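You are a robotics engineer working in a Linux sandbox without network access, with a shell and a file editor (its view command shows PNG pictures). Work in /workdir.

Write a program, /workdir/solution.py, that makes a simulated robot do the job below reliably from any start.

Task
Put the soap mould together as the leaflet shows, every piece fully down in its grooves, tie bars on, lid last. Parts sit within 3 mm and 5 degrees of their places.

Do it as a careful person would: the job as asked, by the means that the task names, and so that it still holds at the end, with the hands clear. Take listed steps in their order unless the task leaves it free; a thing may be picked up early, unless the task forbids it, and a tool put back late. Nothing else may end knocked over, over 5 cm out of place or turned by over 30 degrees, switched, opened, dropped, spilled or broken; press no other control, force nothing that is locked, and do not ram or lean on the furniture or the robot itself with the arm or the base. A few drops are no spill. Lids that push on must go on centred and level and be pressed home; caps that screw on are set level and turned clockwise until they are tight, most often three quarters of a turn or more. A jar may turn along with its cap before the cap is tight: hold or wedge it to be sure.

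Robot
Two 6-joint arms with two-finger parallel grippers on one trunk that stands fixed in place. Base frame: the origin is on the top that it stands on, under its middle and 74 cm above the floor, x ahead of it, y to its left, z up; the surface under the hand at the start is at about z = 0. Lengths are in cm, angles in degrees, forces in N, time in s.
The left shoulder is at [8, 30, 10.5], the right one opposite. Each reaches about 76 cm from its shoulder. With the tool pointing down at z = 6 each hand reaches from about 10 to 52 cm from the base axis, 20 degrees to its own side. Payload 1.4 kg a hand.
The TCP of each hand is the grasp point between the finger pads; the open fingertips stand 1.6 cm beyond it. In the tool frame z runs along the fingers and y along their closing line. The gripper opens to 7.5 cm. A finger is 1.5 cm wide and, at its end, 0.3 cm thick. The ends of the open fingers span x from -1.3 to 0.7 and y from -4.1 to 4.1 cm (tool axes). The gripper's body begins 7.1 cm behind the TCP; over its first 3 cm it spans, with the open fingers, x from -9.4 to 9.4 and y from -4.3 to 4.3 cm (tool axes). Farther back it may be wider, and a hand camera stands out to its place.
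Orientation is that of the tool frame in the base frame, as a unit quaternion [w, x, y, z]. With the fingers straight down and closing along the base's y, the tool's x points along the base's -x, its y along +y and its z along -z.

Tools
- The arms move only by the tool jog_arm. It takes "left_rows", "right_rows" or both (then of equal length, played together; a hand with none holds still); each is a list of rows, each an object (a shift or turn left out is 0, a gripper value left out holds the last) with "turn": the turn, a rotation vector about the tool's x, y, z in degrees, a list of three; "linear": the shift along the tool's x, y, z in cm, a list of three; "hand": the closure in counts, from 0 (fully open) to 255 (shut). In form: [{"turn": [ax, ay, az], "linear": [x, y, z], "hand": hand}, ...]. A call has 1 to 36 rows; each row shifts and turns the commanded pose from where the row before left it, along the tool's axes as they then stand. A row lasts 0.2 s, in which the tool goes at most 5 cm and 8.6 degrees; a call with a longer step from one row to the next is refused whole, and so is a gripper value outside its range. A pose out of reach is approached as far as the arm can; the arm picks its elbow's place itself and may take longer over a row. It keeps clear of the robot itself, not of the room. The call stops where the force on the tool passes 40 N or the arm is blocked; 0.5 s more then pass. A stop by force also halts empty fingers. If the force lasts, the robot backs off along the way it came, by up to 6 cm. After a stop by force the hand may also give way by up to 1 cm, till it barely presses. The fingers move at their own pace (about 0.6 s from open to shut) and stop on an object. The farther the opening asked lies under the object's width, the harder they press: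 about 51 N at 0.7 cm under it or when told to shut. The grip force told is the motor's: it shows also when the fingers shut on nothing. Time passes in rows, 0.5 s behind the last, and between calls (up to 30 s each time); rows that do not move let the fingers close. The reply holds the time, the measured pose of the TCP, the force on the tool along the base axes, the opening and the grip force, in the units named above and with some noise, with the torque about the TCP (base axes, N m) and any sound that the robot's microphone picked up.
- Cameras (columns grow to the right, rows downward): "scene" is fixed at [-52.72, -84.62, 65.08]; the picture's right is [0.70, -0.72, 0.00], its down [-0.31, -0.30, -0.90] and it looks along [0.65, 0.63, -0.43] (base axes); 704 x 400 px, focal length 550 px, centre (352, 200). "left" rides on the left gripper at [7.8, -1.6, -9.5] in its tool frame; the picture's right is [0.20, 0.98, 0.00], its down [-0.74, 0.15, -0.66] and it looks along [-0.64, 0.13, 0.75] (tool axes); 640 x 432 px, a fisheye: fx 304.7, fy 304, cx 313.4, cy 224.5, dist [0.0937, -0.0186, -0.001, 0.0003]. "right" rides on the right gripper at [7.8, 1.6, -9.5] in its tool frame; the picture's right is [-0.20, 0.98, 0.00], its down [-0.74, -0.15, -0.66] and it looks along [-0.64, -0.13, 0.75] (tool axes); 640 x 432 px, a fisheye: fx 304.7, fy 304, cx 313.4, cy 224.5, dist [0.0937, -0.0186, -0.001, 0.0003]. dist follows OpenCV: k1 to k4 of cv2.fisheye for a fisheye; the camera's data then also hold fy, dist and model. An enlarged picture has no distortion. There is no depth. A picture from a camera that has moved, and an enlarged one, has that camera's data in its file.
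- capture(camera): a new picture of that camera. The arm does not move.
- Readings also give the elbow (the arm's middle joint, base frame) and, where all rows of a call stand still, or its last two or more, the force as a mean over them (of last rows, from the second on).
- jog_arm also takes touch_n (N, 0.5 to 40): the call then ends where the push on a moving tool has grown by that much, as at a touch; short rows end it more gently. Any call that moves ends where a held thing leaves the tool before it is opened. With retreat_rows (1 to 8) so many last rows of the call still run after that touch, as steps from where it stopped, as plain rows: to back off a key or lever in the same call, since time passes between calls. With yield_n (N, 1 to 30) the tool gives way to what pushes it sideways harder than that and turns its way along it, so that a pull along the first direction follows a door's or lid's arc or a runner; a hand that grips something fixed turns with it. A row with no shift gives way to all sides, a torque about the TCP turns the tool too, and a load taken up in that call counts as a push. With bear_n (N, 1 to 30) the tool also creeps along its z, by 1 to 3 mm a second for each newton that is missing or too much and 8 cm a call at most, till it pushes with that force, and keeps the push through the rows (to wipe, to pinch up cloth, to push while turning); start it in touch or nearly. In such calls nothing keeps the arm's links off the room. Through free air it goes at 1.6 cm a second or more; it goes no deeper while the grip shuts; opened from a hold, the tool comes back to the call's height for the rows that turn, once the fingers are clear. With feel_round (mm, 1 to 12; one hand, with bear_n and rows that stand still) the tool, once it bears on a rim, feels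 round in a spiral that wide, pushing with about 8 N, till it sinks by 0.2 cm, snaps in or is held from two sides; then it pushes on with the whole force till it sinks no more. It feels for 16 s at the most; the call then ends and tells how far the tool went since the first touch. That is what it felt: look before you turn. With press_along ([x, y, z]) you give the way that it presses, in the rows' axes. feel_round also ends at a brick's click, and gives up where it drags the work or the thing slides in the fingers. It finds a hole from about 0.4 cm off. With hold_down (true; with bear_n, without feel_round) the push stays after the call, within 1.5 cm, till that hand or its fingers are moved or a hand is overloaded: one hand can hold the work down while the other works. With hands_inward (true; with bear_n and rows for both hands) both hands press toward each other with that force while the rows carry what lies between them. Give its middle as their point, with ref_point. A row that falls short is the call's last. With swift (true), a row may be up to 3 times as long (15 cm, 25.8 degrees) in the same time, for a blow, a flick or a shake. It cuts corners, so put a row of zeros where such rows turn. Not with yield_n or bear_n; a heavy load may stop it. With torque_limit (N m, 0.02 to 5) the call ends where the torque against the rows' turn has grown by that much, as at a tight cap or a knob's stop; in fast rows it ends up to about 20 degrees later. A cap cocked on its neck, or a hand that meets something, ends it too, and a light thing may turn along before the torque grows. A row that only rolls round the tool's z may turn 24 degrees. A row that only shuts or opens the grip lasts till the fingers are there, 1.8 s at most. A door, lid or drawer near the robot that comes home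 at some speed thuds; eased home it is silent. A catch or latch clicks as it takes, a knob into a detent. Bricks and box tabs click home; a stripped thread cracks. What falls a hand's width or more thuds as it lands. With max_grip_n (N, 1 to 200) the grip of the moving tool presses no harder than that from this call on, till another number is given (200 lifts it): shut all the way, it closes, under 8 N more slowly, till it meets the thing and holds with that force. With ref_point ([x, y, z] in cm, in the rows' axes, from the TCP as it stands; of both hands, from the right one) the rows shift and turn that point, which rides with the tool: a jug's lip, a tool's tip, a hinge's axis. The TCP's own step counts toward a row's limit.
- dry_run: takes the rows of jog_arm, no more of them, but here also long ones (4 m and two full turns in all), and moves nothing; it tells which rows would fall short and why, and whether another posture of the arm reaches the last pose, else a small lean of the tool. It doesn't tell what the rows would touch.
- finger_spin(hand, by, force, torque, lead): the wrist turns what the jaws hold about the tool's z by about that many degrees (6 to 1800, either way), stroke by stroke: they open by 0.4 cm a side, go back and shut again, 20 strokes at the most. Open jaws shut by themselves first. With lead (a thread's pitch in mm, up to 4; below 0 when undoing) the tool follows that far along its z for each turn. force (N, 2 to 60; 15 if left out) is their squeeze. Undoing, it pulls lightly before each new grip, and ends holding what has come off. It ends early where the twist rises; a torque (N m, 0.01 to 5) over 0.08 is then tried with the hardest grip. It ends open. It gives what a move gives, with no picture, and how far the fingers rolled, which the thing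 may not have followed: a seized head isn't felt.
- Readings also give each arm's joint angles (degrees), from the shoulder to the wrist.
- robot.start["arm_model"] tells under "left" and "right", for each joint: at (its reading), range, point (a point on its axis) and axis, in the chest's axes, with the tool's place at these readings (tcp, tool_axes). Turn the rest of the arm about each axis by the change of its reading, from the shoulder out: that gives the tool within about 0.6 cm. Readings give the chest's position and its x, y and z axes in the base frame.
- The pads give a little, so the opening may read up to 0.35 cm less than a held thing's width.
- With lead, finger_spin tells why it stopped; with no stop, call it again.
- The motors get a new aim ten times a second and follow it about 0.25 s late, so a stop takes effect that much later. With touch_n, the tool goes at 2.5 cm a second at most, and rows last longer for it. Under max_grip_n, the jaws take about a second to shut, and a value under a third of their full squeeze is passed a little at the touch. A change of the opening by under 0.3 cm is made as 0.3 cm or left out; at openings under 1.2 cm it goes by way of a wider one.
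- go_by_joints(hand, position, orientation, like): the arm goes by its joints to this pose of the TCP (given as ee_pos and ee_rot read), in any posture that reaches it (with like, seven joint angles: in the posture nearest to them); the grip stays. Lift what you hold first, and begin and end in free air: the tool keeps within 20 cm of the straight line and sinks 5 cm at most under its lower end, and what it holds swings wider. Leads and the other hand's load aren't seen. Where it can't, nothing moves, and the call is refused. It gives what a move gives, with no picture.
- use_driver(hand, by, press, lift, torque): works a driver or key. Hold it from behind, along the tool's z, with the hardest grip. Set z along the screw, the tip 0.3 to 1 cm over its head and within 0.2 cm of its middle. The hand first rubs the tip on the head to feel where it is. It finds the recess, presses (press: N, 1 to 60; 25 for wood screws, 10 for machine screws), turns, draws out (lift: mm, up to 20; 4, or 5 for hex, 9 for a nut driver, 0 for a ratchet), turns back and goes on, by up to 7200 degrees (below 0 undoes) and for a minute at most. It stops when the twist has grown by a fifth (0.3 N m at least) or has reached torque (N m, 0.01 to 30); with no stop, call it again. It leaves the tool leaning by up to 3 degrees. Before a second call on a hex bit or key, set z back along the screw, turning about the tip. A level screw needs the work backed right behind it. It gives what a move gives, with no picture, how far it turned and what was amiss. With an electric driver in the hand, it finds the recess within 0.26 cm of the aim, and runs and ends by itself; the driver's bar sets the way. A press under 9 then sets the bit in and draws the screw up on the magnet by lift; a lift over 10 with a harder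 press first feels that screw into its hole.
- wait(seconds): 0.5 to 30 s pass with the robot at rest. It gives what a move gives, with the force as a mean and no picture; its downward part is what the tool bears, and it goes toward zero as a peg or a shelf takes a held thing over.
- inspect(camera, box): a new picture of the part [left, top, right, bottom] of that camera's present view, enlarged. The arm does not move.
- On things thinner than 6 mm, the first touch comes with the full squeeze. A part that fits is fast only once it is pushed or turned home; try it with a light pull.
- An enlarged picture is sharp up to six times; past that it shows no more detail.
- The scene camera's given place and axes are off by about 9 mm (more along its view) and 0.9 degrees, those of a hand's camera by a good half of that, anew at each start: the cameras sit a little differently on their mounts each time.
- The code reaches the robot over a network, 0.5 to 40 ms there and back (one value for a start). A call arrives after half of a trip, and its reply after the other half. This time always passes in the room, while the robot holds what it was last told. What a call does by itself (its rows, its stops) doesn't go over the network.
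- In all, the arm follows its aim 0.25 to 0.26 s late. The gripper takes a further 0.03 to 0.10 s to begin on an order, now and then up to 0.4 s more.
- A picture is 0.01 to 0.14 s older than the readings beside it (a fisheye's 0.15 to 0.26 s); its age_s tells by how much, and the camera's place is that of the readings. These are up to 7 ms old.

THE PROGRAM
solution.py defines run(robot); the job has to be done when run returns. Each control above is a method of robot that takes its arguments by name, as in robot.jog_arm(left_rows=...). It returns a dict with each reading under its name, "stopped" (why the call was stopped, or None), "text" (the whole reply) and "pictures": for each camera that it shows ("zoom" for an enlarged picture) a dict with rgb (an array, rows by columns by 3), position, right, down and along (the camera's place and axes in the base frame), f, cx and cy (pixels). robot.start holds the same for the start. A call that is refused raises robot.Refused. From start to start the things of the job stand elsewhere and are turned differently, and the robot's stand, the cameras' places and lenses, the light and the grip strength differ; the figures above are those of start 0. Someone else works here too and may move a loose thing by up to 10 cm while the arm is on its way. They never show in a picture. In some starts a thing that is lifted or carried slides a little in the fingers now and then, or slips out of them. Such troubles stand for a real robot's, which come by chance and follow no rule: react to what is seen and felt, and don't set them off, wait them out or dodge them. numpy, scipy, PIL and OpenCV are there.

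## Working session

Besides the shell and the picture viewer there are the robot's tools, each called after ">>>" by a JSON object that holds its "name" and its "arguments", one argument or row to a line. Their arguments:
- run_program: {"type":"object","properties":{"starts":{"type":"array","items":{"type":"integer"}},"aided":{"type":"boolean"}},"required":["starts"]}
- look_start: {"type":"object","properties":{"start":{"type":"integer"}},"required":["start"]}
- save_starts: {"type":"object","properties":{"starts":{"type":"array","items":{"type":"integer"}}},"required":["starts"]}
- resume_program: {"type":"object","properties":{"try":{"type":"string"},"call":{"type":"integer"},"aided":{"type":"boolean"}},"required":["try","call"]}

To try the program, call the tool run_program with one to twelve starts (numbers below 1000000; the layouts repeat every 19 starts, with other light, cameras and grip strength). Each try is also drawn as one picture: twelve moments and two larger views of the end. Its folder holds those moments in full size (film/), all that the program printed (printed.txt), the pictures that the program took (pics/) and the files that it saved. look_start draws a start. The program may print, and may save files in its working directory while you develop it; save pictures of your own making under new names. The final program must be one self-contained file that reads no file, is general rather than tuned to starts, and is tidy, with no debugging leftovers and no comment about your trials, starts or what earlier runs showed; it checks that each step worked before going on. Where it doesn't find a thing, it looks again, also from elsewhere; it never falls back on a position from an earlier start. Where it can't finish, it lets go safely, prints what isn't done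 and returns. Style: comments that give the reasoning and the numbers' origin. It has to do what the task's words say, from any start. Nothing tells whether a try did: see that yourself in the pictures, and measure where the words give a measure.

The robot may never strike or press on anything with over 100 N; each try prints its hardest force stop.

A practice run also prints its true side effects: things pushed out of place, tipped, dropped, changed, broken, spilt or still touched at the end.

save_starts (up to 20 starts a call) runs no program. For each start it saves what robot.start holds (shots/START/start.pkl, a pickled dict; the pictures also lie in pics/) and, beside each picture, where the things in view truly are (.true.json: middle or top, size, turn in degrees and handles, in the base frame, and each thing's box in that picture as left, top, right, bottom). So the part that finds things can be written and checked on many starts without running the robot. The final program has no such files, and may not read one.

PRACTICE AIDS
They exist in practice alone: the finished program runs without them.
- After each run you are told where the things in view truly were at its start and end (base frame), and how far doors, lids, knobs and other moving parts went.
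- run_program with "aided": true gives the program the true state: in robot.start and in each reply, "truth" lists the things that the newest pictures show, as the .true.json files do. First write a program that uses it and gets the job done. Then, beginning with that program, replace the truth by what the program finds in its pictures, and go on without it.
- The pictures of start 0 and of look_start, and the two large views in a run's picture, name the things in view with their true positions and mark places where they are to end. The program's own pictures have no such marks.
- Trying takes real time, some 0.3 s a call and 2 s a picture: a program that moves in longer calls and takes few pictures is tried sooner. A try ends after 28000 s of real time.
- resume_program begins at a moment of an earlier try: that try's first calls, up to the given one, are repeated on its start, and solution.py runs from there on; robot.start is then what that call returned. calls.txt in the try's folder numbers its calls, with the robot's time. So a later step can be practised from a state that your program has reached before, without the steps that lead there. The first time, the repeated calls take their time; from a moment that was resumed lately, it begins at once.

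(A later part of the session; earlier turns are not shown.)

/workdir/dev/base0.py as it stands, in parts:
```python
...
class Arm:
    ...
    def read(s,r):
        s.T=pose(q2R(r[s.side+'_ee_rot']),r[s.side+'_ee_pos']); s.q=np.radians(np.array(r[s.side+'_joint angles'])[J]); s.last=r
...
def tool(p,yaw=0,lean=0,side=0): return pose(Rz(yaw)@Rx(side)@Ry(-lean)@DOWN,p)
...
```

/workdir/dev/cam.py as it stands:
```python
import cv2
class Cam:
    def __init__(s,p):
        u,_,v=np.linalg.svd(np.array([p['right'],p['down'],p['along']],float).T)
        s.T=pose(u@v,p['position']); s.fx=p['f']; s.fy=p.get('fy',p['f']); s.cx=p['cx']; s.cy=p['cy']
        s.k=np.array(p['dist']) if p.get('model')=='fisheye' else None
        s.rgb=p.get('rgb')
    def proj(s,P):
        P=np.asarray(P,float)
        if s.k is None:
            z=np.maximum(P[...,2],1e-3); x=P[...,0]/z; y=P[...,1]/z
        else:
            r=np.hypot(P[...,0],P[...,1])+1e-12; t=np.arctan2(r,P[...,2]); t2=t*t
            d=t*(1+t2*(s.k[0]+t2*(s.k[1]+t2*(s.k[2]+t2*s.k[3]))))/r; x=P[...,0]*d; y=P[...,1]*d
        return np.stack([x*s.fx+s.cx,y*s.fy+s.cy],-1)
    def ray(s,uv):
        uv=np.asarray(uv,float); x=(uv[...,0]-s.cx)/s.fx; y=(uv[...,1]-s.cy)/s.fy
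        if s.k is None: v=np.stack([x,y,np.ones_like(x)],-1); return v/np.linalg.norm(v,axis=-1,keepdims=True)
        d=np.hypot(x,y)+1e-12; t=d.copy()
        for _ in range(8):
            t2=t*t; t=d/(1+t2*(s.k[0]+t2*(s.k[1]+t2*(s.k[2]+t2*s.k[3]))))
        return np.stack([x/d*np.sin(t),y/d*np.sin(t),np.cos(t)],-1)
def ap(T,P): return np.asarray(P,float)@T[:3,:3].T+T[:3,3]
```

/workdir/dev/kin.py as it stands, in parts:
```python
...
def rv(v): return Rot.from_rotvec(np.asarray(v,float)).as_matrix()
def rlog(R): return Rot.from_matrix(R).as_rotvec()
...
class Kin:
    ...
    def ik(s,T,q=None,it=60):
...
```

View /workdir/pics/m.png

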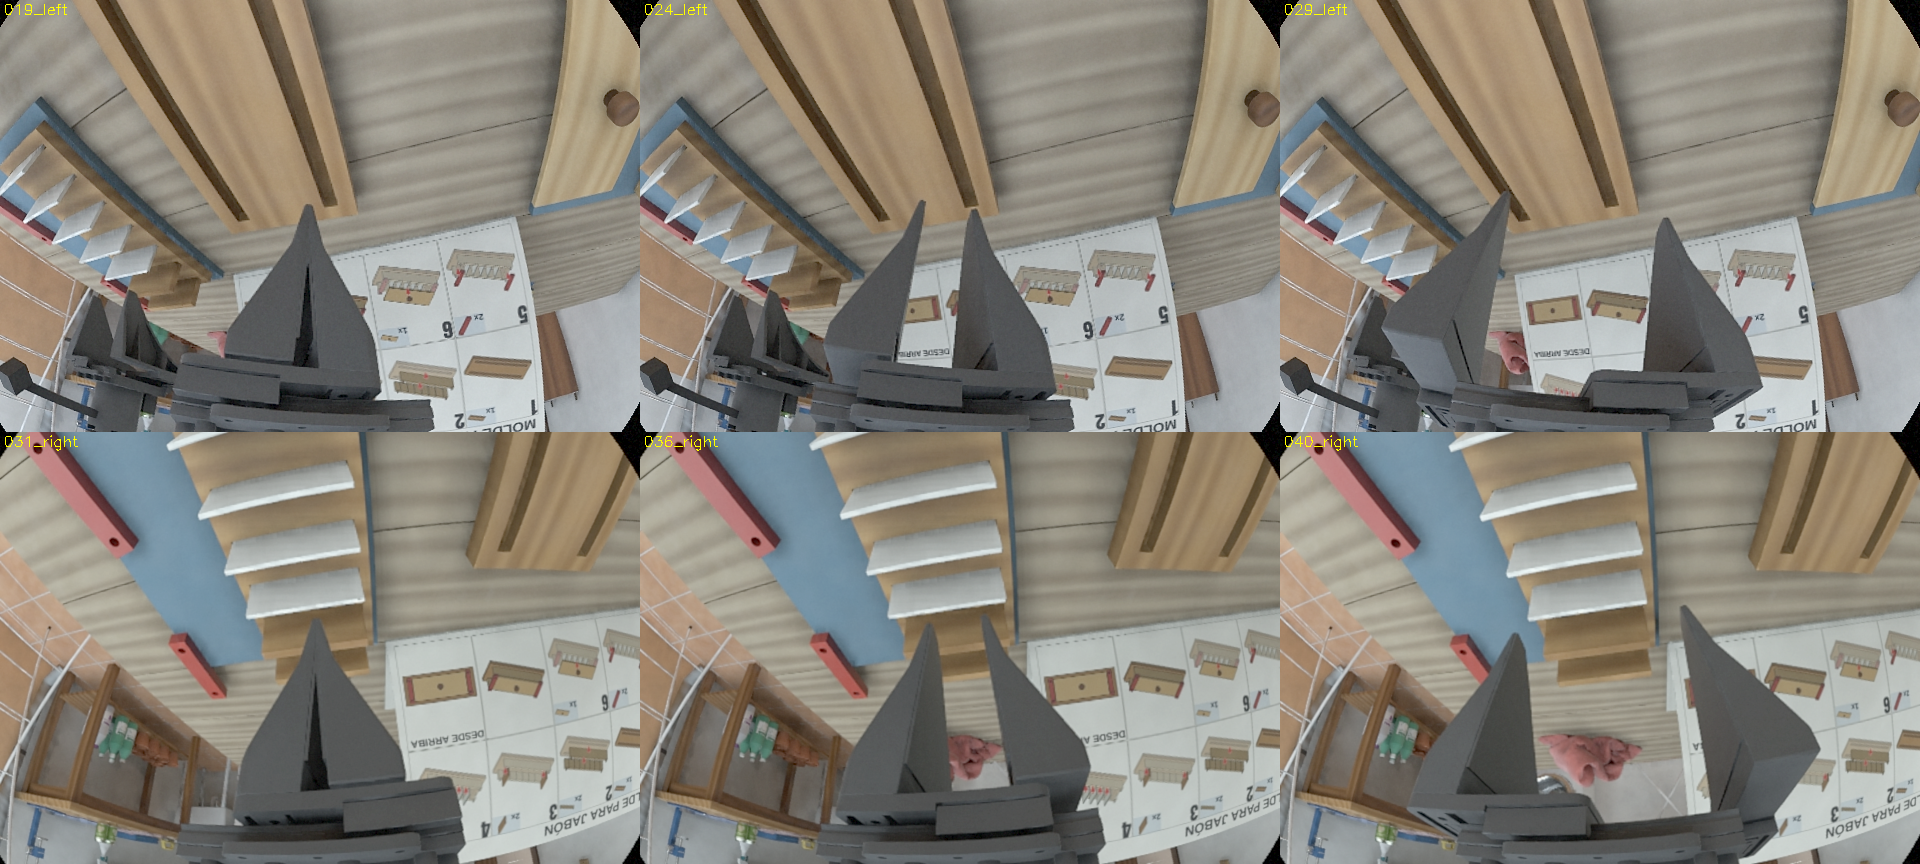

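```bash
mkdir -p /workdir/src; cd /workdir/src; cat > a_geom.py <<'E'
import cv2
import numpy as np


# ---------------------------------------------------------------- rigid motions
# A pose is a 4 x 4 matrix in cm. A twist is (shift in cm, rotation vector in radians).

DEG = np.pi / 180
UP = np.array([0.0, 0.0, 1.0])


def unit(v):
    v = np.asarray(v, float)
    return v / np.maximum(np.linalg.norm(v, axis=-1, keepdims=True), 1e-12)


def rot(vector):
    return cv2.Rodrigues(np.asarray(vector, float).reshape(3))[0]


def rotvec(R):
    v = np.array([R[2, 1] - R[1, 2], R[0, 2] - R[2, 0], R[1, 0] - R[0, 1]]) / 2
    sine, cosine = np.linalg.norm(v), (np.trace(R) - 1) / 2
    if cosine < -0.99:
        return cv2.Rodrigues(np.ascontiguousarray(R))[0].ravel()
    return v * np.arctan2(sine, cosine) / max(sine, 1e-12)


def nearest_rotation(M):
    u, _, vt = np.linalg.svd(np.asarray(M, float))
    return u @ vt


def pose(R=np.eye(3), p=(0, 0, 0)):
    T = np.eye(4)
    T[:3, :3], T[:3, 3] = R, p
    return T


def shift(x=0.0, y=0.0, z=0.0):
    return pose(p=(x, y, z))


def turn(x=0.0, y=0.0, z=0.0):
    """A turn by a rotation vector in degrees."""
    return pose(rot(np.array([x, y, z]) * DEG))


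def inv(T):
    return pose(T[:3, :3].T, -T[:3, :3].T @ T[:3, 3])


def apply(T, points):
    return np.asarray(points, float) @ T[:3, :3].T + T[:3, 3]


def from_twist(t):
    return pose(rot(t[3:]), t[:3])


def to_twist(T):
    return np.r_[T[:3, 3], rotvec(T[:3, :3])]


def blend(A, B, share):
    """The pose on the straight way from A to B."""
    return pose(A[:3, :3] @ rot(share * rotvec(A[:3, :3].T @ B[:3, :3])),
                A[:3, 3] + share * (B[:3, 3] - A[:3, 3]))


def gap(A, B):
    """Distance (cm) and angle (degrees) between two poses."""
    t = to_twist(inv(A) @ B)
    return np.linalg.norm(t[:3]), np.linalg.norm(t[3:]) / DEG


def heading(T):
    return np.arctan2(T[1, 0], T[0, 0]) / DEG


def wrap(angle, period=360.0):
    return (angle + period / 2) % period - period / 2


def spread(x, y, z, about_x, about_y, about_z):
    """Standard deviations of a twist, given in cm and degrees."""
    return np.array([x, y, z, about_x * DEG, about_y * DEG, about_z * DEG])


E
cat > b_shapes.py <<'E'
# ---------------------------------------------------------------- the parts
# Sizes in cm, measured on enlarged pictures of the kit. Every part has its origin in the middle
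# of its underside, x along its length, y through its thickness and z up.

BASE_SIZE = (37.0, 15.0, 2.6)
SIDE_SIZE = (33.0, 1.4, 7.4)
END_SIZE = (9.6, 1.0, 6.0)
DIVIDER_SIZE = (9.6, 0.4, 5.5)
TIE_SIZE = (12.8, 2.2, 1.5)
LID_SIZE = (27.8, 11.3, 1.0)
D = dict(PLAY=0.15, GROOVE_Y=5.0, GROOVE_FLOOR=1.4, GROOVE_W=1.55, GROOVE_L=33.15, SLOT_DEPTH=0.55, PITCH=4.3, END_X=13.2, DIV_W=0.55, END_W=1.15,
         PIN_X=15.3, SIDE_H=7.4, LID_H=1.0, RACK_L=32.2, RACK_W=11.6, RACK_H=3.0, RACK_X=0.2, RACK_Y=5.0, BOARD_H=1.4,STAND_X=11.0,STAND_W=2.4,STAND_Y0=2.8,STAND_Y1=11.7,STAND_H=3.0)

# Colours of upward faces as the hand cameras show them; only their differences are used.
PAINT = dict(table=(125, 112, 94), beech=(165, 112, 62), pine=(190, 155, 98), white=(205, 205, 205),
             red=(160, 55, 55), blue=(70, 98, 125), walnut=(85, 48, 38), grip=(45, 45, 47))
WALL, NOOK = -0.35, -1.0  # log brightness of an upright face, and of a face inside a groove


def block(x, y, z, paint, nooks=()):
    """A box between the given limits. nooks names its faces inside grooves: 0 to 5 for -x, +x ... +z."""
    shade = np.array([WALL, WALL, WALL, WALL, NOOK, 0.0])
    shade[list(nooks)] = NOOK
    return np.sort(np.array([x, y, z], float), axis=1).T, np.log(PAINT[paint]) + shade[:, None]


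def around(middle, width):
    return middle - width / 2, middle + width / 2


class Shape:
    """A part as a union of boxes, with points along its outer edges. Round details are given
    as rough boxes (lumps), which hide things but have no edges to fit."""

    def __init__(self, blocks, lumps=(), bevel=0.03):
        self.boxes = np.array([b[0] for b in [*blocks, *lumps]])
        self.tones = np.array([b[1] for b in [*blocks, *lumps]])
        self.solid = len(blocks)
        self.bounds = np.array([self.boxes[:, 0].min(0), self.boxes[:, 1].max(0)])
        self.bevel = bevel
        rows = []
        for box in self.boxes[:self.solid]:
            for a, b, c in ((0, 1, 2), (1, 2, 0), (2, 0, 1)):
                steps = np.arange(box[0, a] + 0.08, box[1, a] - 0.079, 0.08)
                for i, j in ((0, 0), (0, 1), (1, 0), (1, 1)):
                    p = np.zeros((len(steps), 3))
                    p[:, a], p[:, b], p[:, c] = steps, box[i, b], box[j, c]
                    n1, n2 = np.eye(3)[b] * (2 * i - 1), np.eye(3)[c] * (2 * j - 1)
                    # A box's edge is an edge of the part where its three other quadrants are empty.
                    p = p[~np.any([self.holds(p + 0.01 * d) for d in (n1 + n2, n1 - n2, n2 - n1)], axis=0)]
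                    rows.append(np.c_[p, np.tile(np.r_[np.eye(3)[a], n1, n2, len(rows)], (len(p), 1))])
        rows = np.vstack(rows)
        self.points, self.along, self.face1, self.face2 = (rows[:, k:k + 3] for k in (0, 3, 6, 9))
        self.edge = rows[:, 12].astype(int)

    def holds(self, p):
        b = self.boxes[:self.solid]
        return ((p[:, None] > b[:, 0]) & (p[:, None] < b[:, 1])).all(2).any(1)

    def cast(self, origin, rays):
        """For rays from one point: the distance to the part, the box and the face that they meet."""
        reach = np.full(len(rays), np.inf)
        box, face = np.zeros(len(rays), int), np.zeros(len(rays), int)
        steps = 1 / np.where(np.abs(rays) < 1e-9, 1e-9, rays)
        t = (self.bounds - origin)[:, None] * steps
        near = np.flatnonzero(np.maximum(t.min(0).max(1), 0) <= t.max(0).min(1))
        if len(near):
            t = (self.boxes - origin).transpose(1, 2, 0)[:, :, None] * steps[near].T[:, :, None]
            enter, leave = np.minimum(t[0], t[1]), np.maximum(t[0], t[1]).min(0)
            first = enter.max(0)
            first[(first > leave) | (first < 0)] = np.inf
            k, n = first.argmin(1), np.arange(len(near))
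            axis = enter[:, n, k].argmax(0)
            reach[near], box[near], face[near] = first[n, k], k, 2 * axis + (rays[near, axis] < 0)
        return reach, box, face


def plain(size, paint, lumps=(), bevel=0.03):
    return Shape([block(around(0, size[0]), around(0, size[1]), (0, size[2]), paint)], lumps, bevel)


def base_shape(d=D):
    length, width, height = BASE_SIZE
    rise, half = (d['GROOVE_FLOOR'], height), d['GROOVE_L'] / 2
    inner, outer = around(d['GROOVE_Y'], d['GROOVE_W'])
    return Shape([block(around(0, length), around(0, width), (0, rise[0]), 'beech', [5]),
                  block((-half, half), (-inner, inner), rise, 'beech', [2, 3]),
                  block((-half, half), (outer, width / 2), rise, 'beech', [2]),
                  block((-half, half), (-outer, -width / 2), rise, 'beech', [3]),
                  block((half, length / 2), around(0, width), rise, 'beech', [0]),
                  block((-half, -length / 2), around(0, width), rise, 'beech', [1])])


def side_shape(d=D):
    """Its slots face -y."""
    length, thick, height = SIDE_SIZE
    height = d['SIDE_H']
    slots = [around(-d['END_X'], d['END_W']), *[around(k * d['PITCH'], d['DIV_W']) for k in range(-2, 3)],
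             around(d['END_X'], d['END_W'])]
    teeth = np.r_[-length / 2, np.ravel(slots), length / 2].reshape(-1, 2)
    back = d['SLOT_DEPTH'] - thick / 2
    blocks = [block(around(0, length), (back, thick / 2), (0, height), 'pine', [2])]
    blocks += [block(x, (-thick / 2, back), (0, height), 'pine', [f for f in (0, 1) if abs(x[f]) < length / 2])
               for x in teeth]
    pins = [block(around(x, 0.9), around(0, 0.9), (height, 9.25), 'beech') for x in (-d['PIN_X'], d['PIN_X'])]
    return Shape(blocks, pins)


def lid_shape(d=D):
    return plain((27.8, 11.3, d['LID_H']), 'pine', [block(around(0, 3), around(0, 3), (1, 4), 'walnut')], 0.1)


def rack_shape(d=D):
    return Shape([block(around(0, 35), around(0, 23), (0, d['BOARD_H']), 'blue'),
                  block(around(d['RACK_X'], d['RACK_L']), around(d['RACK_Y'], d['RACK_W']), (d['BOARD_H'], d['RACK_H']), 'beech')], bevel=0.1)


def stand_shape(d=D):
    return Shape([block(around(0, 35), around(0, 25), (0, d['BOARD_H']), 'blue')] +
                 [block(around(x, d['STAND_W']), (d['STAND_Y0'], d['STAND_Y1']), (d['BOARD_H'], d['STAND_H']), 'beech') for x in (-d['STAND_X'], d['STAND_X'])], bevel=0.1)


E
cat > c_vision.py <<'E'
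# ---------------------------------------------------------------- pictures and edge fitting

class Picture:
    """One picture with its lens. Its pose is the camera's place as the arm reads it."""

    def __init__(self, data):
        self.pose = pose(nearest_rotation(np.array([data['right'], data['down'], data['along']]).T),
                         data['position'])
        self.f = np.array([data['f'], data.get('fy', data['f'])])
        self.centre = np.array([data['cx'], data['cy']]) - 0.5
        self.bend = np.r_[np.asarray(data['dist'])[::-1], 1.0] if data.get('model') == 'fisheye' else None
        self.rgb = np.ascontiguousarray(data['rgb'])
        self.size = np.array(self.rgb.shape[1::-1])
        self.smooth = cv2.GaussianBlur(self.rgb.astype(np.float32), (0, 0), 0.7)

    def project(self, p):
        """Pixels of points in the camera's frame."""
        if self.bend is None:
            return p[..., :2] / np.maximum(p[..., 2:], 1e-3) * self.f + self.centre
        radius = np.hypot(p[..., 0], p[..., 1]) + 1e-12
        angle = np.arctan2(radius, p[..., 2])
        angle = angle * np.polyval(self.bend, np.minimum(angle, 1.4) ** 2)
        return p[..., :2] * (angle / radius)[..., None] * self.f + self.centre

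    def rays(self, pixels):
        flat = (pixels - self.centre) / self.f
        if self.bend is None:
            return unit(np.concatenate([flat, np.ones_like(flat[..., :1])], -1))
        radius = angle = np.linalg.norm(flat, axis=-1, keepdims=True) + 1e-12
        for _ in range(6):
            angle = radius / np.polyval(self.bend, angle ** 2)
        return np.concatenate([flat / radius * np.sin(angle), np.cos(angle)], -1)

    def shows(self, pixels, border=4):
        inside = ((pixels > border) & (pixels < self.size - 1 - border)).all(-1)
        if self.bend is not None:  # the fisheye's corners are black beyond this radius
            inside &= np.linalg.norm(pixels - self.centre, axis=-1) < 345 - border
        return inside

    def colours(self, pixels):
        return cv2.remap(self.smooth, pixels.astype(np.float32), None, cv2.INTER_LINEAR,
                         borderMode=cv2.BORDER_REPLICATE)


class Thing:
    """A shape at a pose. doubt is the spread of that pose in the thing's own axes while it is
    fitted (None: known). A thing that is not traced only hides others."""

    def __init__(self, shape, where, doubt=None, traced=True, name=''):
        self.shape, self.pose, self.doubt, self.traced, self.name = shape, where, doubt, traced, name


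# Brightness, and two hues that count more: shadows change the first and hardly the others.
CONTRAST = np.array([[1 / 3, 1 / 3, 1 / 3], [1.5, -1.5, 0], [0, 1.5, -1.5]])


def trace(things, eye, rays):
    """What rays from the eye meet first: distance, a label of the surface (-1: lump) and its colour."""
    reach = np.where(rays[:, 2] < -1e-6, -eye[2] / np.minimum(rays[:, 2], -1e-6), 1e4)
    label, tone = np.zeros(len(rays), int), np.tile(np.log(PAINT['table']), (len(rays), 1))
    for k, thing in enumerate(things):
        R = thing.pose[:3, :3]
        t, box, face = thing.shape.cast((eye - thing.pose[:3, 3]) @ R, rays @ R)
        hit = t < reach
        box, face = box[hit], face[hit]
        plane = np.round(100 * thing.shape.boxes[box, face % 2, face // 2]).astype(int)
        reach[hit], tone[hit] = t[hit], thing.shape.tones[box, face]
        label[hit] = np.where(box < thing.shape.solid, ((k + 1) * 6 + face) * 10000 + plane, -1)
    return reach, label, tone


class Edges:
    """Points on the edges that a picture should show, with the evidence for an edge at each
    pixel along their normals."""

    def __init__(self, picture, camera, things, reach, hidden=None, spacing=6.0):
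        self.picture, self.reach = picture, reach
        eye, rows = camera[:3, 3], [np.zeros((0, 8))]
        for k, thing in enumerate(things):
            if thing.traced:
                rows.append(self.outline(thing, k, inv(camera) @ thing.pose, spacing))
        rows = np.vstack(rows)
        self.owner, self.edge, self.local = rows[:, 0].astype(int), rows[:, 1].astype(int), rows[:, 2:5]
        seen = self.in_camera(camera, things)
        self.pixel = picture.project(seen)
        turned = np.array([camera[:3, :3].T @ t.pose[:3, :3] for t in things])[self.owner]
        tangent = unit(picture.project(seen + 0.01 * np.einsum('nij,nj->ni', turned, rows[:, 5:])) - self.pixel)
        self.normal = tangent[:, ::-1] * [1, -1]

        # Keep edges that nothing hides and that have a plain surface on either hand:
        # a neighbour within 2.5 pixels would pull the measurement aside.
        probes = self.pixel + np.array([-2.5, -0.4, 0.4, 2.5])[:, None, None] * self.normal
        rays = np.vstack([picture.rays(probes).reshape(-1, 3), unit(seen)]) @ camera[:3, :3].T
        far, label, tone = (a.reshape(5, len(seen), *a.shape[1:]) for a in trace(things, eye, rays))
        inside = 2 * np.array([t.shape.bevel for t in things])[self.owner] + 0.12
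        self.step = (tone[3] - tone[0]) @ CONTRAST.T
        keep = far[4] > np.linalg.norm(seen, axis=1) - inside
        keep &= (label[:4] >= 0).all(0) & (label[0] != label[3]) & (np.linalg.norm(self.step, axis=1) > 0.15)
        keep &= ((label[1:3] == label[0]) | (label[1:3] == label[3])).all(0)
        if hidden is not None:
            keep &= ~hidden(seen)
        for name in ('owner', 'edge', 'local', 'pixel', 'normal', 'step'):
            setattr(self, name, getattr(self, name)[keep])
        self.measure()

    def outline(self, thing, index, in_camera, spacing):
        """Edge points of one thing, evenly spaced in the picture."""
        shape = thing.shape
        sight = apply(inv(in_camera), np.zeros(3)) - shape.points
        front1, front2 = (sight * shape.face1).sum(1) > 0, (sight * shape.face2).sum(1) > 0
        k = np.flatnonzero(front1 | front2)
        seen = apply(in_camera, shape.points[k])
        pixel = self.picture.project(seen)
        inside = self.picture.shows(pixel) & (seen[:, 2] > 1)
        k, pixel = k[inside], pixel[inside]
        steps = np.minimum(np.linalg.norm(np.diff(pixel, axis=0, prepend=pixel[:1]), axis=1), spacing)
        k = k[np.diff(np.cumsum(steps) // spacing, prepend=0) > 0]
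        # Edges are rounded: an outline lies where the line of sight grazes the rounding.
        corner = shape.face1[k] + shape.face2[k]
        graze = unit(np.cross(sight[k], shape.along[k]))
        graze *= np.sign((graze * corner).sum(1, keepdims=True))
        out = np.where((front1 & front2)[k, None], unit(corner), graze)
        return np.c_[np.full(len(k), index), shape.edge[k], shape.points[k] + shape.bevel * (out - corner), shape.along[k]]

    def measure(self):
        """Scores each place along the normals by how well the colours change the expected way."""
        count, reach = len(self.pixel), self.reach
        self.score, self.peaks = np.zeros((count, 2 * reach + 1)), np.full((count, 2 * reach + 1), np.inf)
        if not count:
            return
        across = np.arange(-reach - 2, reach + 3)[:, None] * self.normal[:, None]
        tangent = (self.normal[:, ::-1] * [1, -1])[:, None]
        strip = np.mean([self.picture.colours(self.pixel[:, None] + across + s * tangent) for s in (-1.5, 0, 1.5)], 0)
        level = cv2.blur(strip, (5, 1)) + 8.0
        slope = strip[:, 2:] - strip[:, :-2]
        change = (slope / level[:, 1:-1]) @ CONTRAST.T
        size = np.linalg.norm(change, axis=2) + 1e-9
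        agreement = (change * unit(self.step)[:, None]).sum(2) / size
        strength = size * np.clip(agreement + 0.3, 0, 1)
        self.score = (strength ** 2 / (strength ** 2 + 0.12 ** 2))[:, 1:-1]
        # The edge's place is where the plain (not the relative) change peaks: that has no bias to the dark.
        plain_size = np.linalg.norm((slope / level.mean(1, keepdims=True)) @ CONTRAST.T, axis=2)
        before, here, after = plain_size[:, :-2], plain_size[:, 1:-1], plain_size[:, 2:]
        peak = (here > before) & (here >= after) & (self.score > 0.15)
        fraction = 0.5 * (after - before) / np.maximum(2 * here - before - after, 1e-9)
        self.peaks = np.where(peak, np.arange(-reach, reach + 1) + fraction, np.inf)

    def in_camera(self, camera, things):
        poses = np.array([inv(camera) @ t.pose for t in things])[self.owner]
        return np.einsum('nij,nj->ni', poses[:, :3, :3], self.local) + poses[:, :3, 3]

    def offsets(self, camera, things):
        """How far the points have moved along their normals, and the slope of that by the twists
        of the camera and of each thing."""
        seen = self.in_camera(camera, things)
        pixel = self.picture.project(seen)
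        slope = np.stack([((self.picture.project(seen + 1e-4 * e) - pixel) * self.normal).sum(1)
                          for e in np.eye(3)], 1) / 1e-4
        by_twist = np.zeros((len(seen), len(things) + 1, 6))
        by_twist[:, 0] = -np.c_[slope, np.cross(seen, slope)]
        turned = np.array([camera[:3, :3].T @ t.pose[:3, :3] for t in things])[self.owner]
        own = np.einsum('ni,nij->nj', slope, turned)
        by_twist[np.arange(len(seen)), self.owner + 1] = np.c_[own, np.cross(self.local, own)]
        return ((pixel - self.pixel) * self.normal).sum(1), by_twist.reshape(len(seen), 6 * len(things) + 6)

    def match(self, moved, width):
        """Distance to the likeliest edge near each point, and that match's weight."""
        miss = self.peaks - moved[:, None]
        weight = self.score * np.maximum(0, 1 - (miss / width) ** 2) ** 2
        best, n = weight.argmax(1), np.arange(len(moved))
        return np.where(weight[n, best] > 0, miss[n, best], 0), weight[n, best]


class Fit:
    """Moves a camera and the doubtful things till their edges lie on those in the pictures,
    all of which were taken from one place. camera_doubt is a covariance of the camera's twist."""

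    def __init__(self, pictures, camera, camera_doubt, things, hidden=None):
        self.pictures, self.camera, self.things, self.hidden = pictures, camera, things, hidden
        self.guess = [camera] + [t.pose for t in things]
        self.prior = np.zeros((6 * len(self.guess),) * 2)
        for k, doubt in enumerate([camera_doubt] + [t.doubt for t in things]):
            if doubt is not None:
                self.prior[6 * k:6 * k + 6, 6 * k:6 * k + 6] = np.diag(doubt ** 2) if doubt.ndim == 1 else doubt
        self.free = np.flatnonzero(np.diag(self.prior) > 0)
        self.prior = self.prior[np.ix_(self.free, self.free)]
        self.stiffness = np.linalg.inv(self.prior)

    def poses(self):
        return [self.camera] + [t.pose for t in self.things]

    def set_poses(self, poses):
        self.camera = poses[0]
        for thing, where in zip(self.things, poses[1:]):
            thing.pose = where

    def move(self, step):
        twists = np.zeros(6 * len(self.guess))
        twists[self.free] = step
        self.set_poses([T @ from_twist(t) for T, t in zip(self.poses(), twists.reshape(-1, 6))])

    def strayed(self):
        return np.concatenate([to_twist(inv(a) @ b) for a, b in zip(self.guess, self.poses())])[self.free]

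    def search(self, reach, scale=1.0, tries=1500):
        """A wide search in the first picture: poses are drawn from the doubts, and drawn again
        round the best of them, while the evidence is blurred less and less."""
        edges = Edges(self.pictures[0], self.camera, self.things, reach, self.hidden, 12.0)
        if len(edges.pixel) < 10:
            return
        slope = edges.offsets(self.camera, self.things)[1][:, self.free]
        random, start = np.random.default_rng(0), self.strayed()
        mean, cover = np.zeros(len(start)), self.prior * scale ** 2
        rows = np.arange(len(slope))[:, None]
        for blur in np.geomspace(reach / 6, 1.0, 8):
            offsets = np.arange(-int(2.5 * blur), int(2.5 * blur) + 1)
            padded = np.pad(edges.score, ((0, 0), (len(offsets) // 2 + 1,) * 2))
            score = np.max([padded[:, i:i + 2 * reach + 3] * np.exp(-0.5 * (o / blur) ** 2)
                            for i, o in enumerate(offsets)], 0)
            steps = mean + random.standard_normal((tries, len(mean))) @ np.linalg.cholesky(cover).T
            at = np.clip(np.rint(slope @ steps.T) + reach + 1, 0, 2 * reach + 2).astype(int)
            total = 60 * score[rows, at].mean(0) - 0.1 * (((steps + start) @ self.stiffness) * (steps + start)).sum(1)
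            best = steps[np.argsort(-total)[:tries // 20]]
            mean, cover = best.mean(0), 0.8 * np.cov(best.T) + 0.2 * cover
        self.move(mean)

    def refine(self, widths=(6.0, 3.0, 1.8), pictures=None):
        """Gauss-Newton steps towards the nearest edges; far ones lose their say as the width shrinks."""
        pictures = pictures or self.pictures
        for width in widths:
            zooms = [np.sqrt(p.f[0] / self.pictures[0].f[0]) for p in pictures]
            self.edges = [Edges(p, self.camera, self.things, int(width * z + 3), self.hidden, 6.0 * z)
                          for p, z in zip(pictures, zooms)]
            for _ in range(5):
                self.information, pull = np.zeros_like(self.prior), -self.stiffness @ self.strayed()
                self.found = []
                for edges, zoom in zip(self.edges, zooms):
                    moved, slope = edges.offsets(self.camera, self.things)
                    slope = slope[:, self.free]
                    miss, weight = edges.match(moved, width * zoom)
                    self.found.append((miss, weight))
                    # Points on one edge share its error, so a long edge counts less than its length.
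                    _, group, sizes = np.unique(edges.owner * 1000 + edges.edge, return_inverse=True, return_counts=True)
                    weight = weight / (1 + sizes[group] / 8) / (0.2 * width * zoom) ** 2
                    self.information += slope.T @ (weight[:, None] * slope)
                    pull += slope.T @ (weight * miss)
                self.move(np.linalg.solve(self.information + self.stiffness, pull))
        return self

    def support(self, *things):
        """The share of these things' expected edge points that was found, and how many were expected."""
        wanted = [k for k, t in enumerate(self.things) if not things or t in things]
        weights = np.concatenate([w[np.isin(e.owner, wanted)] for e, (_, w) in zip(self.edges, self.found)])
        return ((weights > 0.12).mean() if len(weights) else 0.0), len(weights)


E
cd ../dev; cat > lib.py <<'E'
import glob,pickle,sys,os,json,time
for f in sorted(glob.glob('/workdir/src/[a-y]_*.py')): exec(compile(open(f).read(),f,'exec'))
np.set_printoptions(precision=3,suppress=True,linewidth=200)
def overlay(fit,i=0,scale=2):
    e=fit.edges[i]; miss,w=fit.found[i]
    im=cv2.resize(np.ascontiguousarray(e.picture.rgb[...,::-1]),None,fx=scale,fy=scale,interpolation=cv2.INTER_CUBIC)
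    px=e.picture.project(e.in_camera(fit.camera,fit.things))
    for p,m,ww in zip(px,miss,w):
        c=(0,255,0) if ww>0.12 else (0,0,255)
        cv2.circle(im,tuple(np.round(((p+.5)*scale-.5)*16).astype(int)),16+(scale>1.5)*4,c,-1,cv2.LINE_AA,4)
    return im
def montage(ims,cols,out='/workdir/pics/m.png'):
    h=max(i.shape[0] for i in ims); w=max(i.shape[1] for i in ims); L=[]
    for i in ims:
        c=np.zeros((h,w,3),np.uint8); c[:i.shape[0],:i.shape[1]]=i; L.append(c)
    while len(L)%cols: L.append(np.zeros((h,w,3),np.uint8))
    cv2.imwrite(out,np.vstack([np.hstack(L[r:r+cols]) for r in range(0,len(L),cols)]))
def truth_pose(o):
    n=o['name']; yaw=o['yaw']+(90 if n in('divider','end board','tie bar') or 'board' in n else 0)
    return shift(o['centre'][0],o['centre'][1],o['foot_top_z'][0])@turn(z=yaw)
E
cat > t1.py <<'E'
from lib import *
L=pickle.load(open('../runs/003_start9/log.pkl','rb'))
tr={}
for o in L[0][2]['truth']: tr.setdefault(o['name'],[]).append(truth_pose(o))
B=base_shape()
def hid(seen):
    px=P.project(seen); ok=P.shows(px); px=np.clip(px,0,P.size-1).astype(int); return M[px[:,1],px[:,0]]>0
ims=[]
for n,k,r in L:
    if n!='capture': continue
    P=Picture(r['pictures'][k['camera']])
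    g=P.smooth; M=cv2.dilate(cv2.morphologyEx(((g.max(2)-g.min(2)<9)&(g.max(2)<90)).astype(np.uint8),cv2.MORPH_OPEN,np.ones((5,5))),np.ones((11,11)))
    t=time.time()
    f=Fit([P],P.pose,spread(.6,.6,.6,2.5,2.5,2.5),[Thing(B,tr['soap mould base'][0])],hid)
    f.search(40); f.search(15,.4); f.refine()
    d=to_twist(inv(P.pose)@f.camera)
    print(k['camera'],f.support(),d[:3],d[3:]/DEG,np.sqrt(np.average(f.found[0][0]**2,weights=f.found[0][1]+1e-9)),time.time()-t)
    if f.support()[1]>200: ims.append(overlay(f,0,1.5))
montage(ims[:4],2)
E
python3 t1.py
```

```text
right (np.float64(1.0), 36) [-0.124  0.178 -0.802] [-1.288  0.355 -1.779] 0.4555646050054772 0.04661893844604492
left (np.float64(0.9444444444444444), 72) [ 1.084 -1.028 -0.809] [-0.329 -3.652  2.186] 0.232202887797873 0.027315139770507812
right (np.float64(1.0), 122) [-0.743  0.088 -1.227] [-1.674  0.638 -1.597] 0.44654699155764643 0.035215139389038086
right (np.float64(1.0), 302) [ 0.175 -0.158 -1.238] [-1.483 -0.349 -2.012] 0.4200655579219865 0.061100006103515625
right (np.float64(1.0), 264) [-0.028 -0.143 -0.473] [-1.196  0.037 -1.659] 0.41014349734428407 0.058243513107299805
right (np.float64(0.9642857142857143), 392) [ 0.03  -0.149 -0.313] [-1.169 -0.568 -1.821] 0.44167735116810863 0.07930588722229004
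right (np.float64(1.0), 228) [ 0.076 -0.471 -0.627] [-1.147  0.481 -1.536] 0.46725947638638743 0.050621747970581055
right (np.float64(1.0), 16) [ 0.066  0.535 -0.859] [-1.07   0.215 -2.38 ] 0.3627594041835796 0.012514591217041016
left (np.float64(0.8855421686746988), 166) [ 1.255 -0.735 -0.52 ] [-0.766 -3.553  2.612] 0.2995858258219395 0.0399169921875Traceback (most recent call last):
  File "/workdir/dev/t1.py", line 17, in <module>
    print(k['camera'],f.support(),d[:3],d[3:]/DEG,np.sqrt(np.average(f.found[0][0]**2,weights=f.found[0][1]+1e-9)),time.time()-t)
                                                          ~~~~~~~~~~^^^^^^^^^^^^^^^^^^^^^^^^^^^^^^^^^^^^^^^^^^^^^
    raise ZeroDivisionError(
        "Weights sum to zero, can't be normalized")
ZeroDivisionError: Weights sum to zero, can't be normalized
```

View /workdir/pics/m.png

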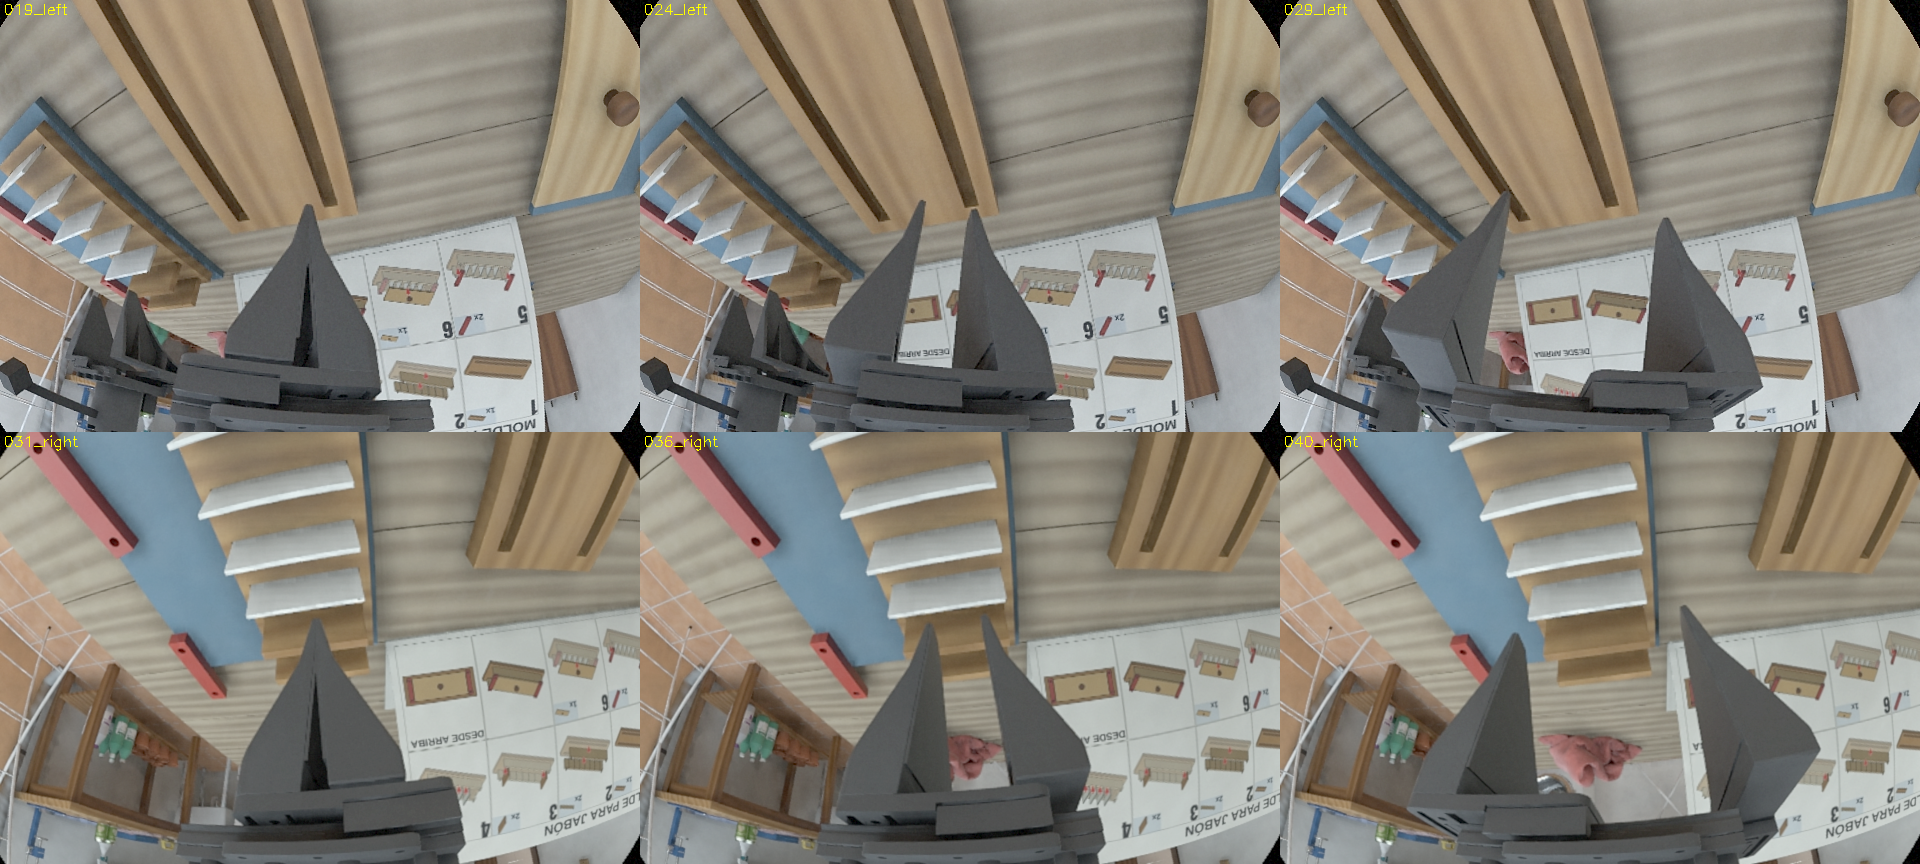

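```bash
cd /workdir/dev; cat > e4.py <<'E'
def zoom(robot,side,pts,h=45):
    c=Cam(robot.capture(camera=side)['pictures'][side])
    for P in pts:
        u,v=c.proj(ap(inv(c.T),P))
        u=np.clip(u,h+60,580-h);v=np.clip(v,h,432-h)
        r=robot.inspect(camera=side,box=[int(u-h),int(v-h),int(u+h),int(v+h)])
def main(robot):
    L=Arm(robot,'left');R=Arm(robot,'right')
    tr={}
    for o in robot.start['truth']: tr.setdefault(o['name'],[]).append(o)
    rng=np.random.default_rng(1)
    def ok(A,T):
        for s in np.linspace(0,1,8):
            M=pose(A.cmd[:3,:3]@rv(s*rlog(A.cmd[:3,:3].T@T[:3,:3])),A.cmd[:3,3]*(1-s)+s*T[:3,3])
            q,e=A.k.ik(M,A.q)
            if e>0.01 or (np.minimum(q-A.k.rng[:,0],A.k.rng[:,1]-q)<0.03).any() or q[2]<0.4: return False
        return True
    def tour(A,name,n,dx,dy,z,z0):
        o=tr[name][0]; c=np.array(o['centre']); k=0
        for _ in range(2000):
            p=c+[rng.uniform(-dx,dx),rng.uniform(-dy,dy),0]; p[2]=rng.uniform(*z)
            d=p-A.k.pt[0]; rad=np.degrees(np.arctan2(d[1],d[0]))
            T=tool(p,rad+rng.uniform(-85,85),rng.uniform(-10,22),rng.uniform(-12,12))
            if p[0]>48 or not ok(A,T): continue
            A.move(T); zoom(robot,A.side,[ap(T,[3,rng.uniform(-4,4),p[2]-z0])] if k%2==0 else [],80); k+=1
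            if k==n: break
    L.move(tool([38,30,18],0,20)); R.move(tool([38,-30,16],0,15))
    tour(R,'soap mould dividers board',14,12,6,(11.5,17),5)
    R.move(tool([30,-20,15],20,15))
    tour(R,'soap mould base',14,10,6,(9,17),2.6)
    R.move(tool([30,-20,15],20,15)); R.move(tool([32,-32,15],0,15))
    tour(L,'soap mould sides board',14,12,8,(15,19),8)
    L.move(tool([30,22,16],-20,15))
    tour(L,'soap mould base',14,10,6,(9,17),2.6)
    L.move(tool([30,22,16],-20,15))
    sc=Cam(robot.start['pictures']['scene'])
    for yaw,h in ((-60,0),(-30,0),(-30,255),(15,255),(60,255),(60,0)):
        R.move(tool([32,-38,14],yaw,0),hand=h,rest=4)
        u,v=sc.proj(ap(inv(sc.T),[32,-38,19]))
        robot.inspect(camera='scene',box=[int(u-80),int(v-70),int(u+80),int(v+70)])
    for A,p in ((R,[30,-10,14]),(L,[30,20,16])):
      A.move(tool([32,-32,15] if A is R else p,0,10)); A.move(tool(p,0,10))
      for h in (0,128,200,240):
        A.move(A.cmd,hand=h,rest=4); robot.capture(camera=A.side); robot.inspect(camera=A.side,box=[200,150,430,330])
      if A is R: A.move(tool([32,-32,15],0,10))
E
cat kin.py cam.py base0.py e4.py | sed "s/^        print(s.side,'cmd'.*//" > ../solution.py
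```

```text
(no output)
```

>>> {"name": "run_program", "arguments": {
  "starts": [13,14],
  "aided": true
}}

```text
start 13: the program ran to its end; ended at 221 s after 188 calls; force stops 0; side effects: none; picture: runs/006_start13/film.png
truly, at the start (base frame, cm): soap mould base middle [28.6, 4.9, 1.3], turned 177.0 degrees; grooved side middle [35.6, 51.1, 6.0], turned -4.0 degrees; grooved side middle [35.2, 45.6, 6.0], turned 176.0 degrees; mould lid middle [35.5, 26.5, 3.2], turned -156.0 degrees; end board middle [52.3, -22.3, 4.4], turned -1.0 degrees; end board middle [47.7, -22.2, 4.4], turned -1.0 degrees; divider middle [43.1, -22.1, 4.2], turned -1.0 degrees; divider middle [38.5, -22.0, 4.2], turned -1.0 degrees; divider middle [33.9, -21.8, 4.2], turned -1.0 degrees; divider middle [29.3, -21.7, 4.2], turned -1.0 degrees; divider middle [24.7, -21.6, 4.2], turned -1.0 degrees; tie bar middle [34.5, -38.1, 2.2], turned 102.0 degrees; tie bar middle [50.4, -30.6, 2.2], turned 94.0 degrees; soap mould dividers board middle [38.1, -26.9, 1.5], turned -91.0 degrees; soap mould sides board middle [34.9, 41.1, 1.5], turned -94.0 degrees; leaflet middle [64.5, 7.0, 13.3], turned -90.0 degrees
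truly, at the end (base frame, cm): soap mould base middle [28.6, 4.9, 1.3], turned 177.0 degrees; grooved side middle [35.6, 51.1, 6.0], turned -4.0 degrees; grooved side middle [35.2, 45.6, 6.0], turned 176.0 degrees; mould lid middle [35.5, 26.5, 3.2], turned -156.0 degrees; end board middle [52.3, -22.3, 4.4], turned -1.0 degrees; end board middle [47.7, -22.2, 4.4], turned -1.0 degrees; divider middle [43.1, -22.1, 4.2], turned -1.0 degrees; divider middle [38.5, -22.0, 4.2], turned -1.0 degrees; divider middle [33.9, -21.8, 4.2], turned -1.0 degrees; divider middle [29.3, -21.7, 4.2], turned -1.0 degrees; divider middle [24.7, -21.6, 4.2], turned -1.0 degrees; tie bar middle [34.5, -38.1, 2.2], turned 102.0 degrees; tie bar middle [50.4, -30.6, 2.2], turned 94.0 degrees; soap mould dividers board middle [38.1, -26.9, 1.5], turned -91.0 degrees; soap mould sides board middle [34.9, 41.1, 1.5], turned -94.0 degrees; leaflet middle [64.5, 7.0, 13.3], turned -90.0 degrees

start 14: the program ran to its end; ended at 217 s after 188 calls; force stops 0; side effects: none; picture: runs/006_start14/film.png
truly, at the start (base frame, cm): soap mould base middle [27.3, 7.2, 1.3], turned 15.0 degrees; grooved side middle [35.1, 52.9, 6.0], turned -2.0 degrees; grooved side middle [34.9, 47.4, 6.0], turned 178.0 degrees; mould lid middle [34.6, 37.1, 3.4], turned -2.0 degrees; end board middle [50.5, -21.5, 4.4], turned 0.0 degrees; end board middle [45.9, -21.5, 4.4], turned 0.0 degrees; divider middle [41.3, -21.5, 4.2], turned 0.0 degrees; divider middle [36.7, -21.5, 4.2], turned 0.0 degrees; divider middle [32.1, -21.5, 4.2], turned 0.0 degrees; divider middle [27.5, -21.5, 4.2], turned 0.0 degrees; divider middle [22.9, -21.5, 4.2], turned 0.0 degrees; tie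 bar middle [22.7, -36.7, 2.2], turned 121.0 degrees; tie bar middle [51.0, -37.3, 2.2], turned 153.0 degrees; soap mould dividers board middle [36.5, -26.5, 1.5], turned -90.0 degrees; soap mould sides board middle [34.8, 42.9, 1.5], turned -92.0 degrees; leaflet middle [64.5, 7.0, 13.3], turned -90.0 degrees
truly, at the end (base frame, cm): soap mould base middle [27.3, 7.2, 1.3], turned 15.0 degrees; grooved side middle [35.1, 52.9, 6.0], turned -2.0 degrees; grooved side middle [34.9, 47.4, 6.0], turned 178.0 degrees; mould lid middle [34.6, 37.1, 3.4], turned -2.0 degrees; end board middle [50.5, -21.5, 4.4], turned 0.0 degrees; end board middle [45.9, -21.5, 4.4], turned 0.0 degrees; divider middle [41.3, -21.5, 4.2], turned 0.0 degrees; divider middle [36.7, -21.5, 4.2], turned 0.0 degrees; divider middle [32.1, -21.5, 4.2], turned 0.0 degrees; divider middle [27.5, -21.5, 4.2], turned 0.0 degrees; divider middle [22.9, -21.5, 4.2], turned 0.0 degrees; tie bar middle [22.7, -36.7, 2.2], turned 121.0 degrees; tie bar middle [51.0, -37.3, 2.2], turned 153.0 degrees; soap mould dividers board middle [36.5, -26.5, 1.5], turned -90.0 degrees; soap mould sides board middle [34.8, 42.9, 1.5], turned -92.0 degrees; leaflet middle [64.5, 7.0, 13.3], turned -90.0 degrees
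```

```bash
ls /workdir/runs; du -sh /workdir/runs; df -h /workdir | tail -1
```

```text
002_start9
003_start9
004_start5
005_start9
006_start13
006_start14
412M	/workdir/runs
/dev/vda        252G  1.9G   80G   3% /
```

```bash
cd /workdir/dev; cat > t2.py <<'E'
from lib import *
L=pickle.load(open('../runs/006_start13/log.pkl','rb'))
ims=[]
for i,(n,k,r) in enumerate(L):
    if n=='inspect' and k['camera']=='scene':
        im=r['pictures']['zoom']['rgb'][:,130:580,::-1]; ims.append((255*(im/255.)**0.6).astype(np.uint8))
montage(ims,3)
E
python3 t2.py
```

```text
(no output)
```

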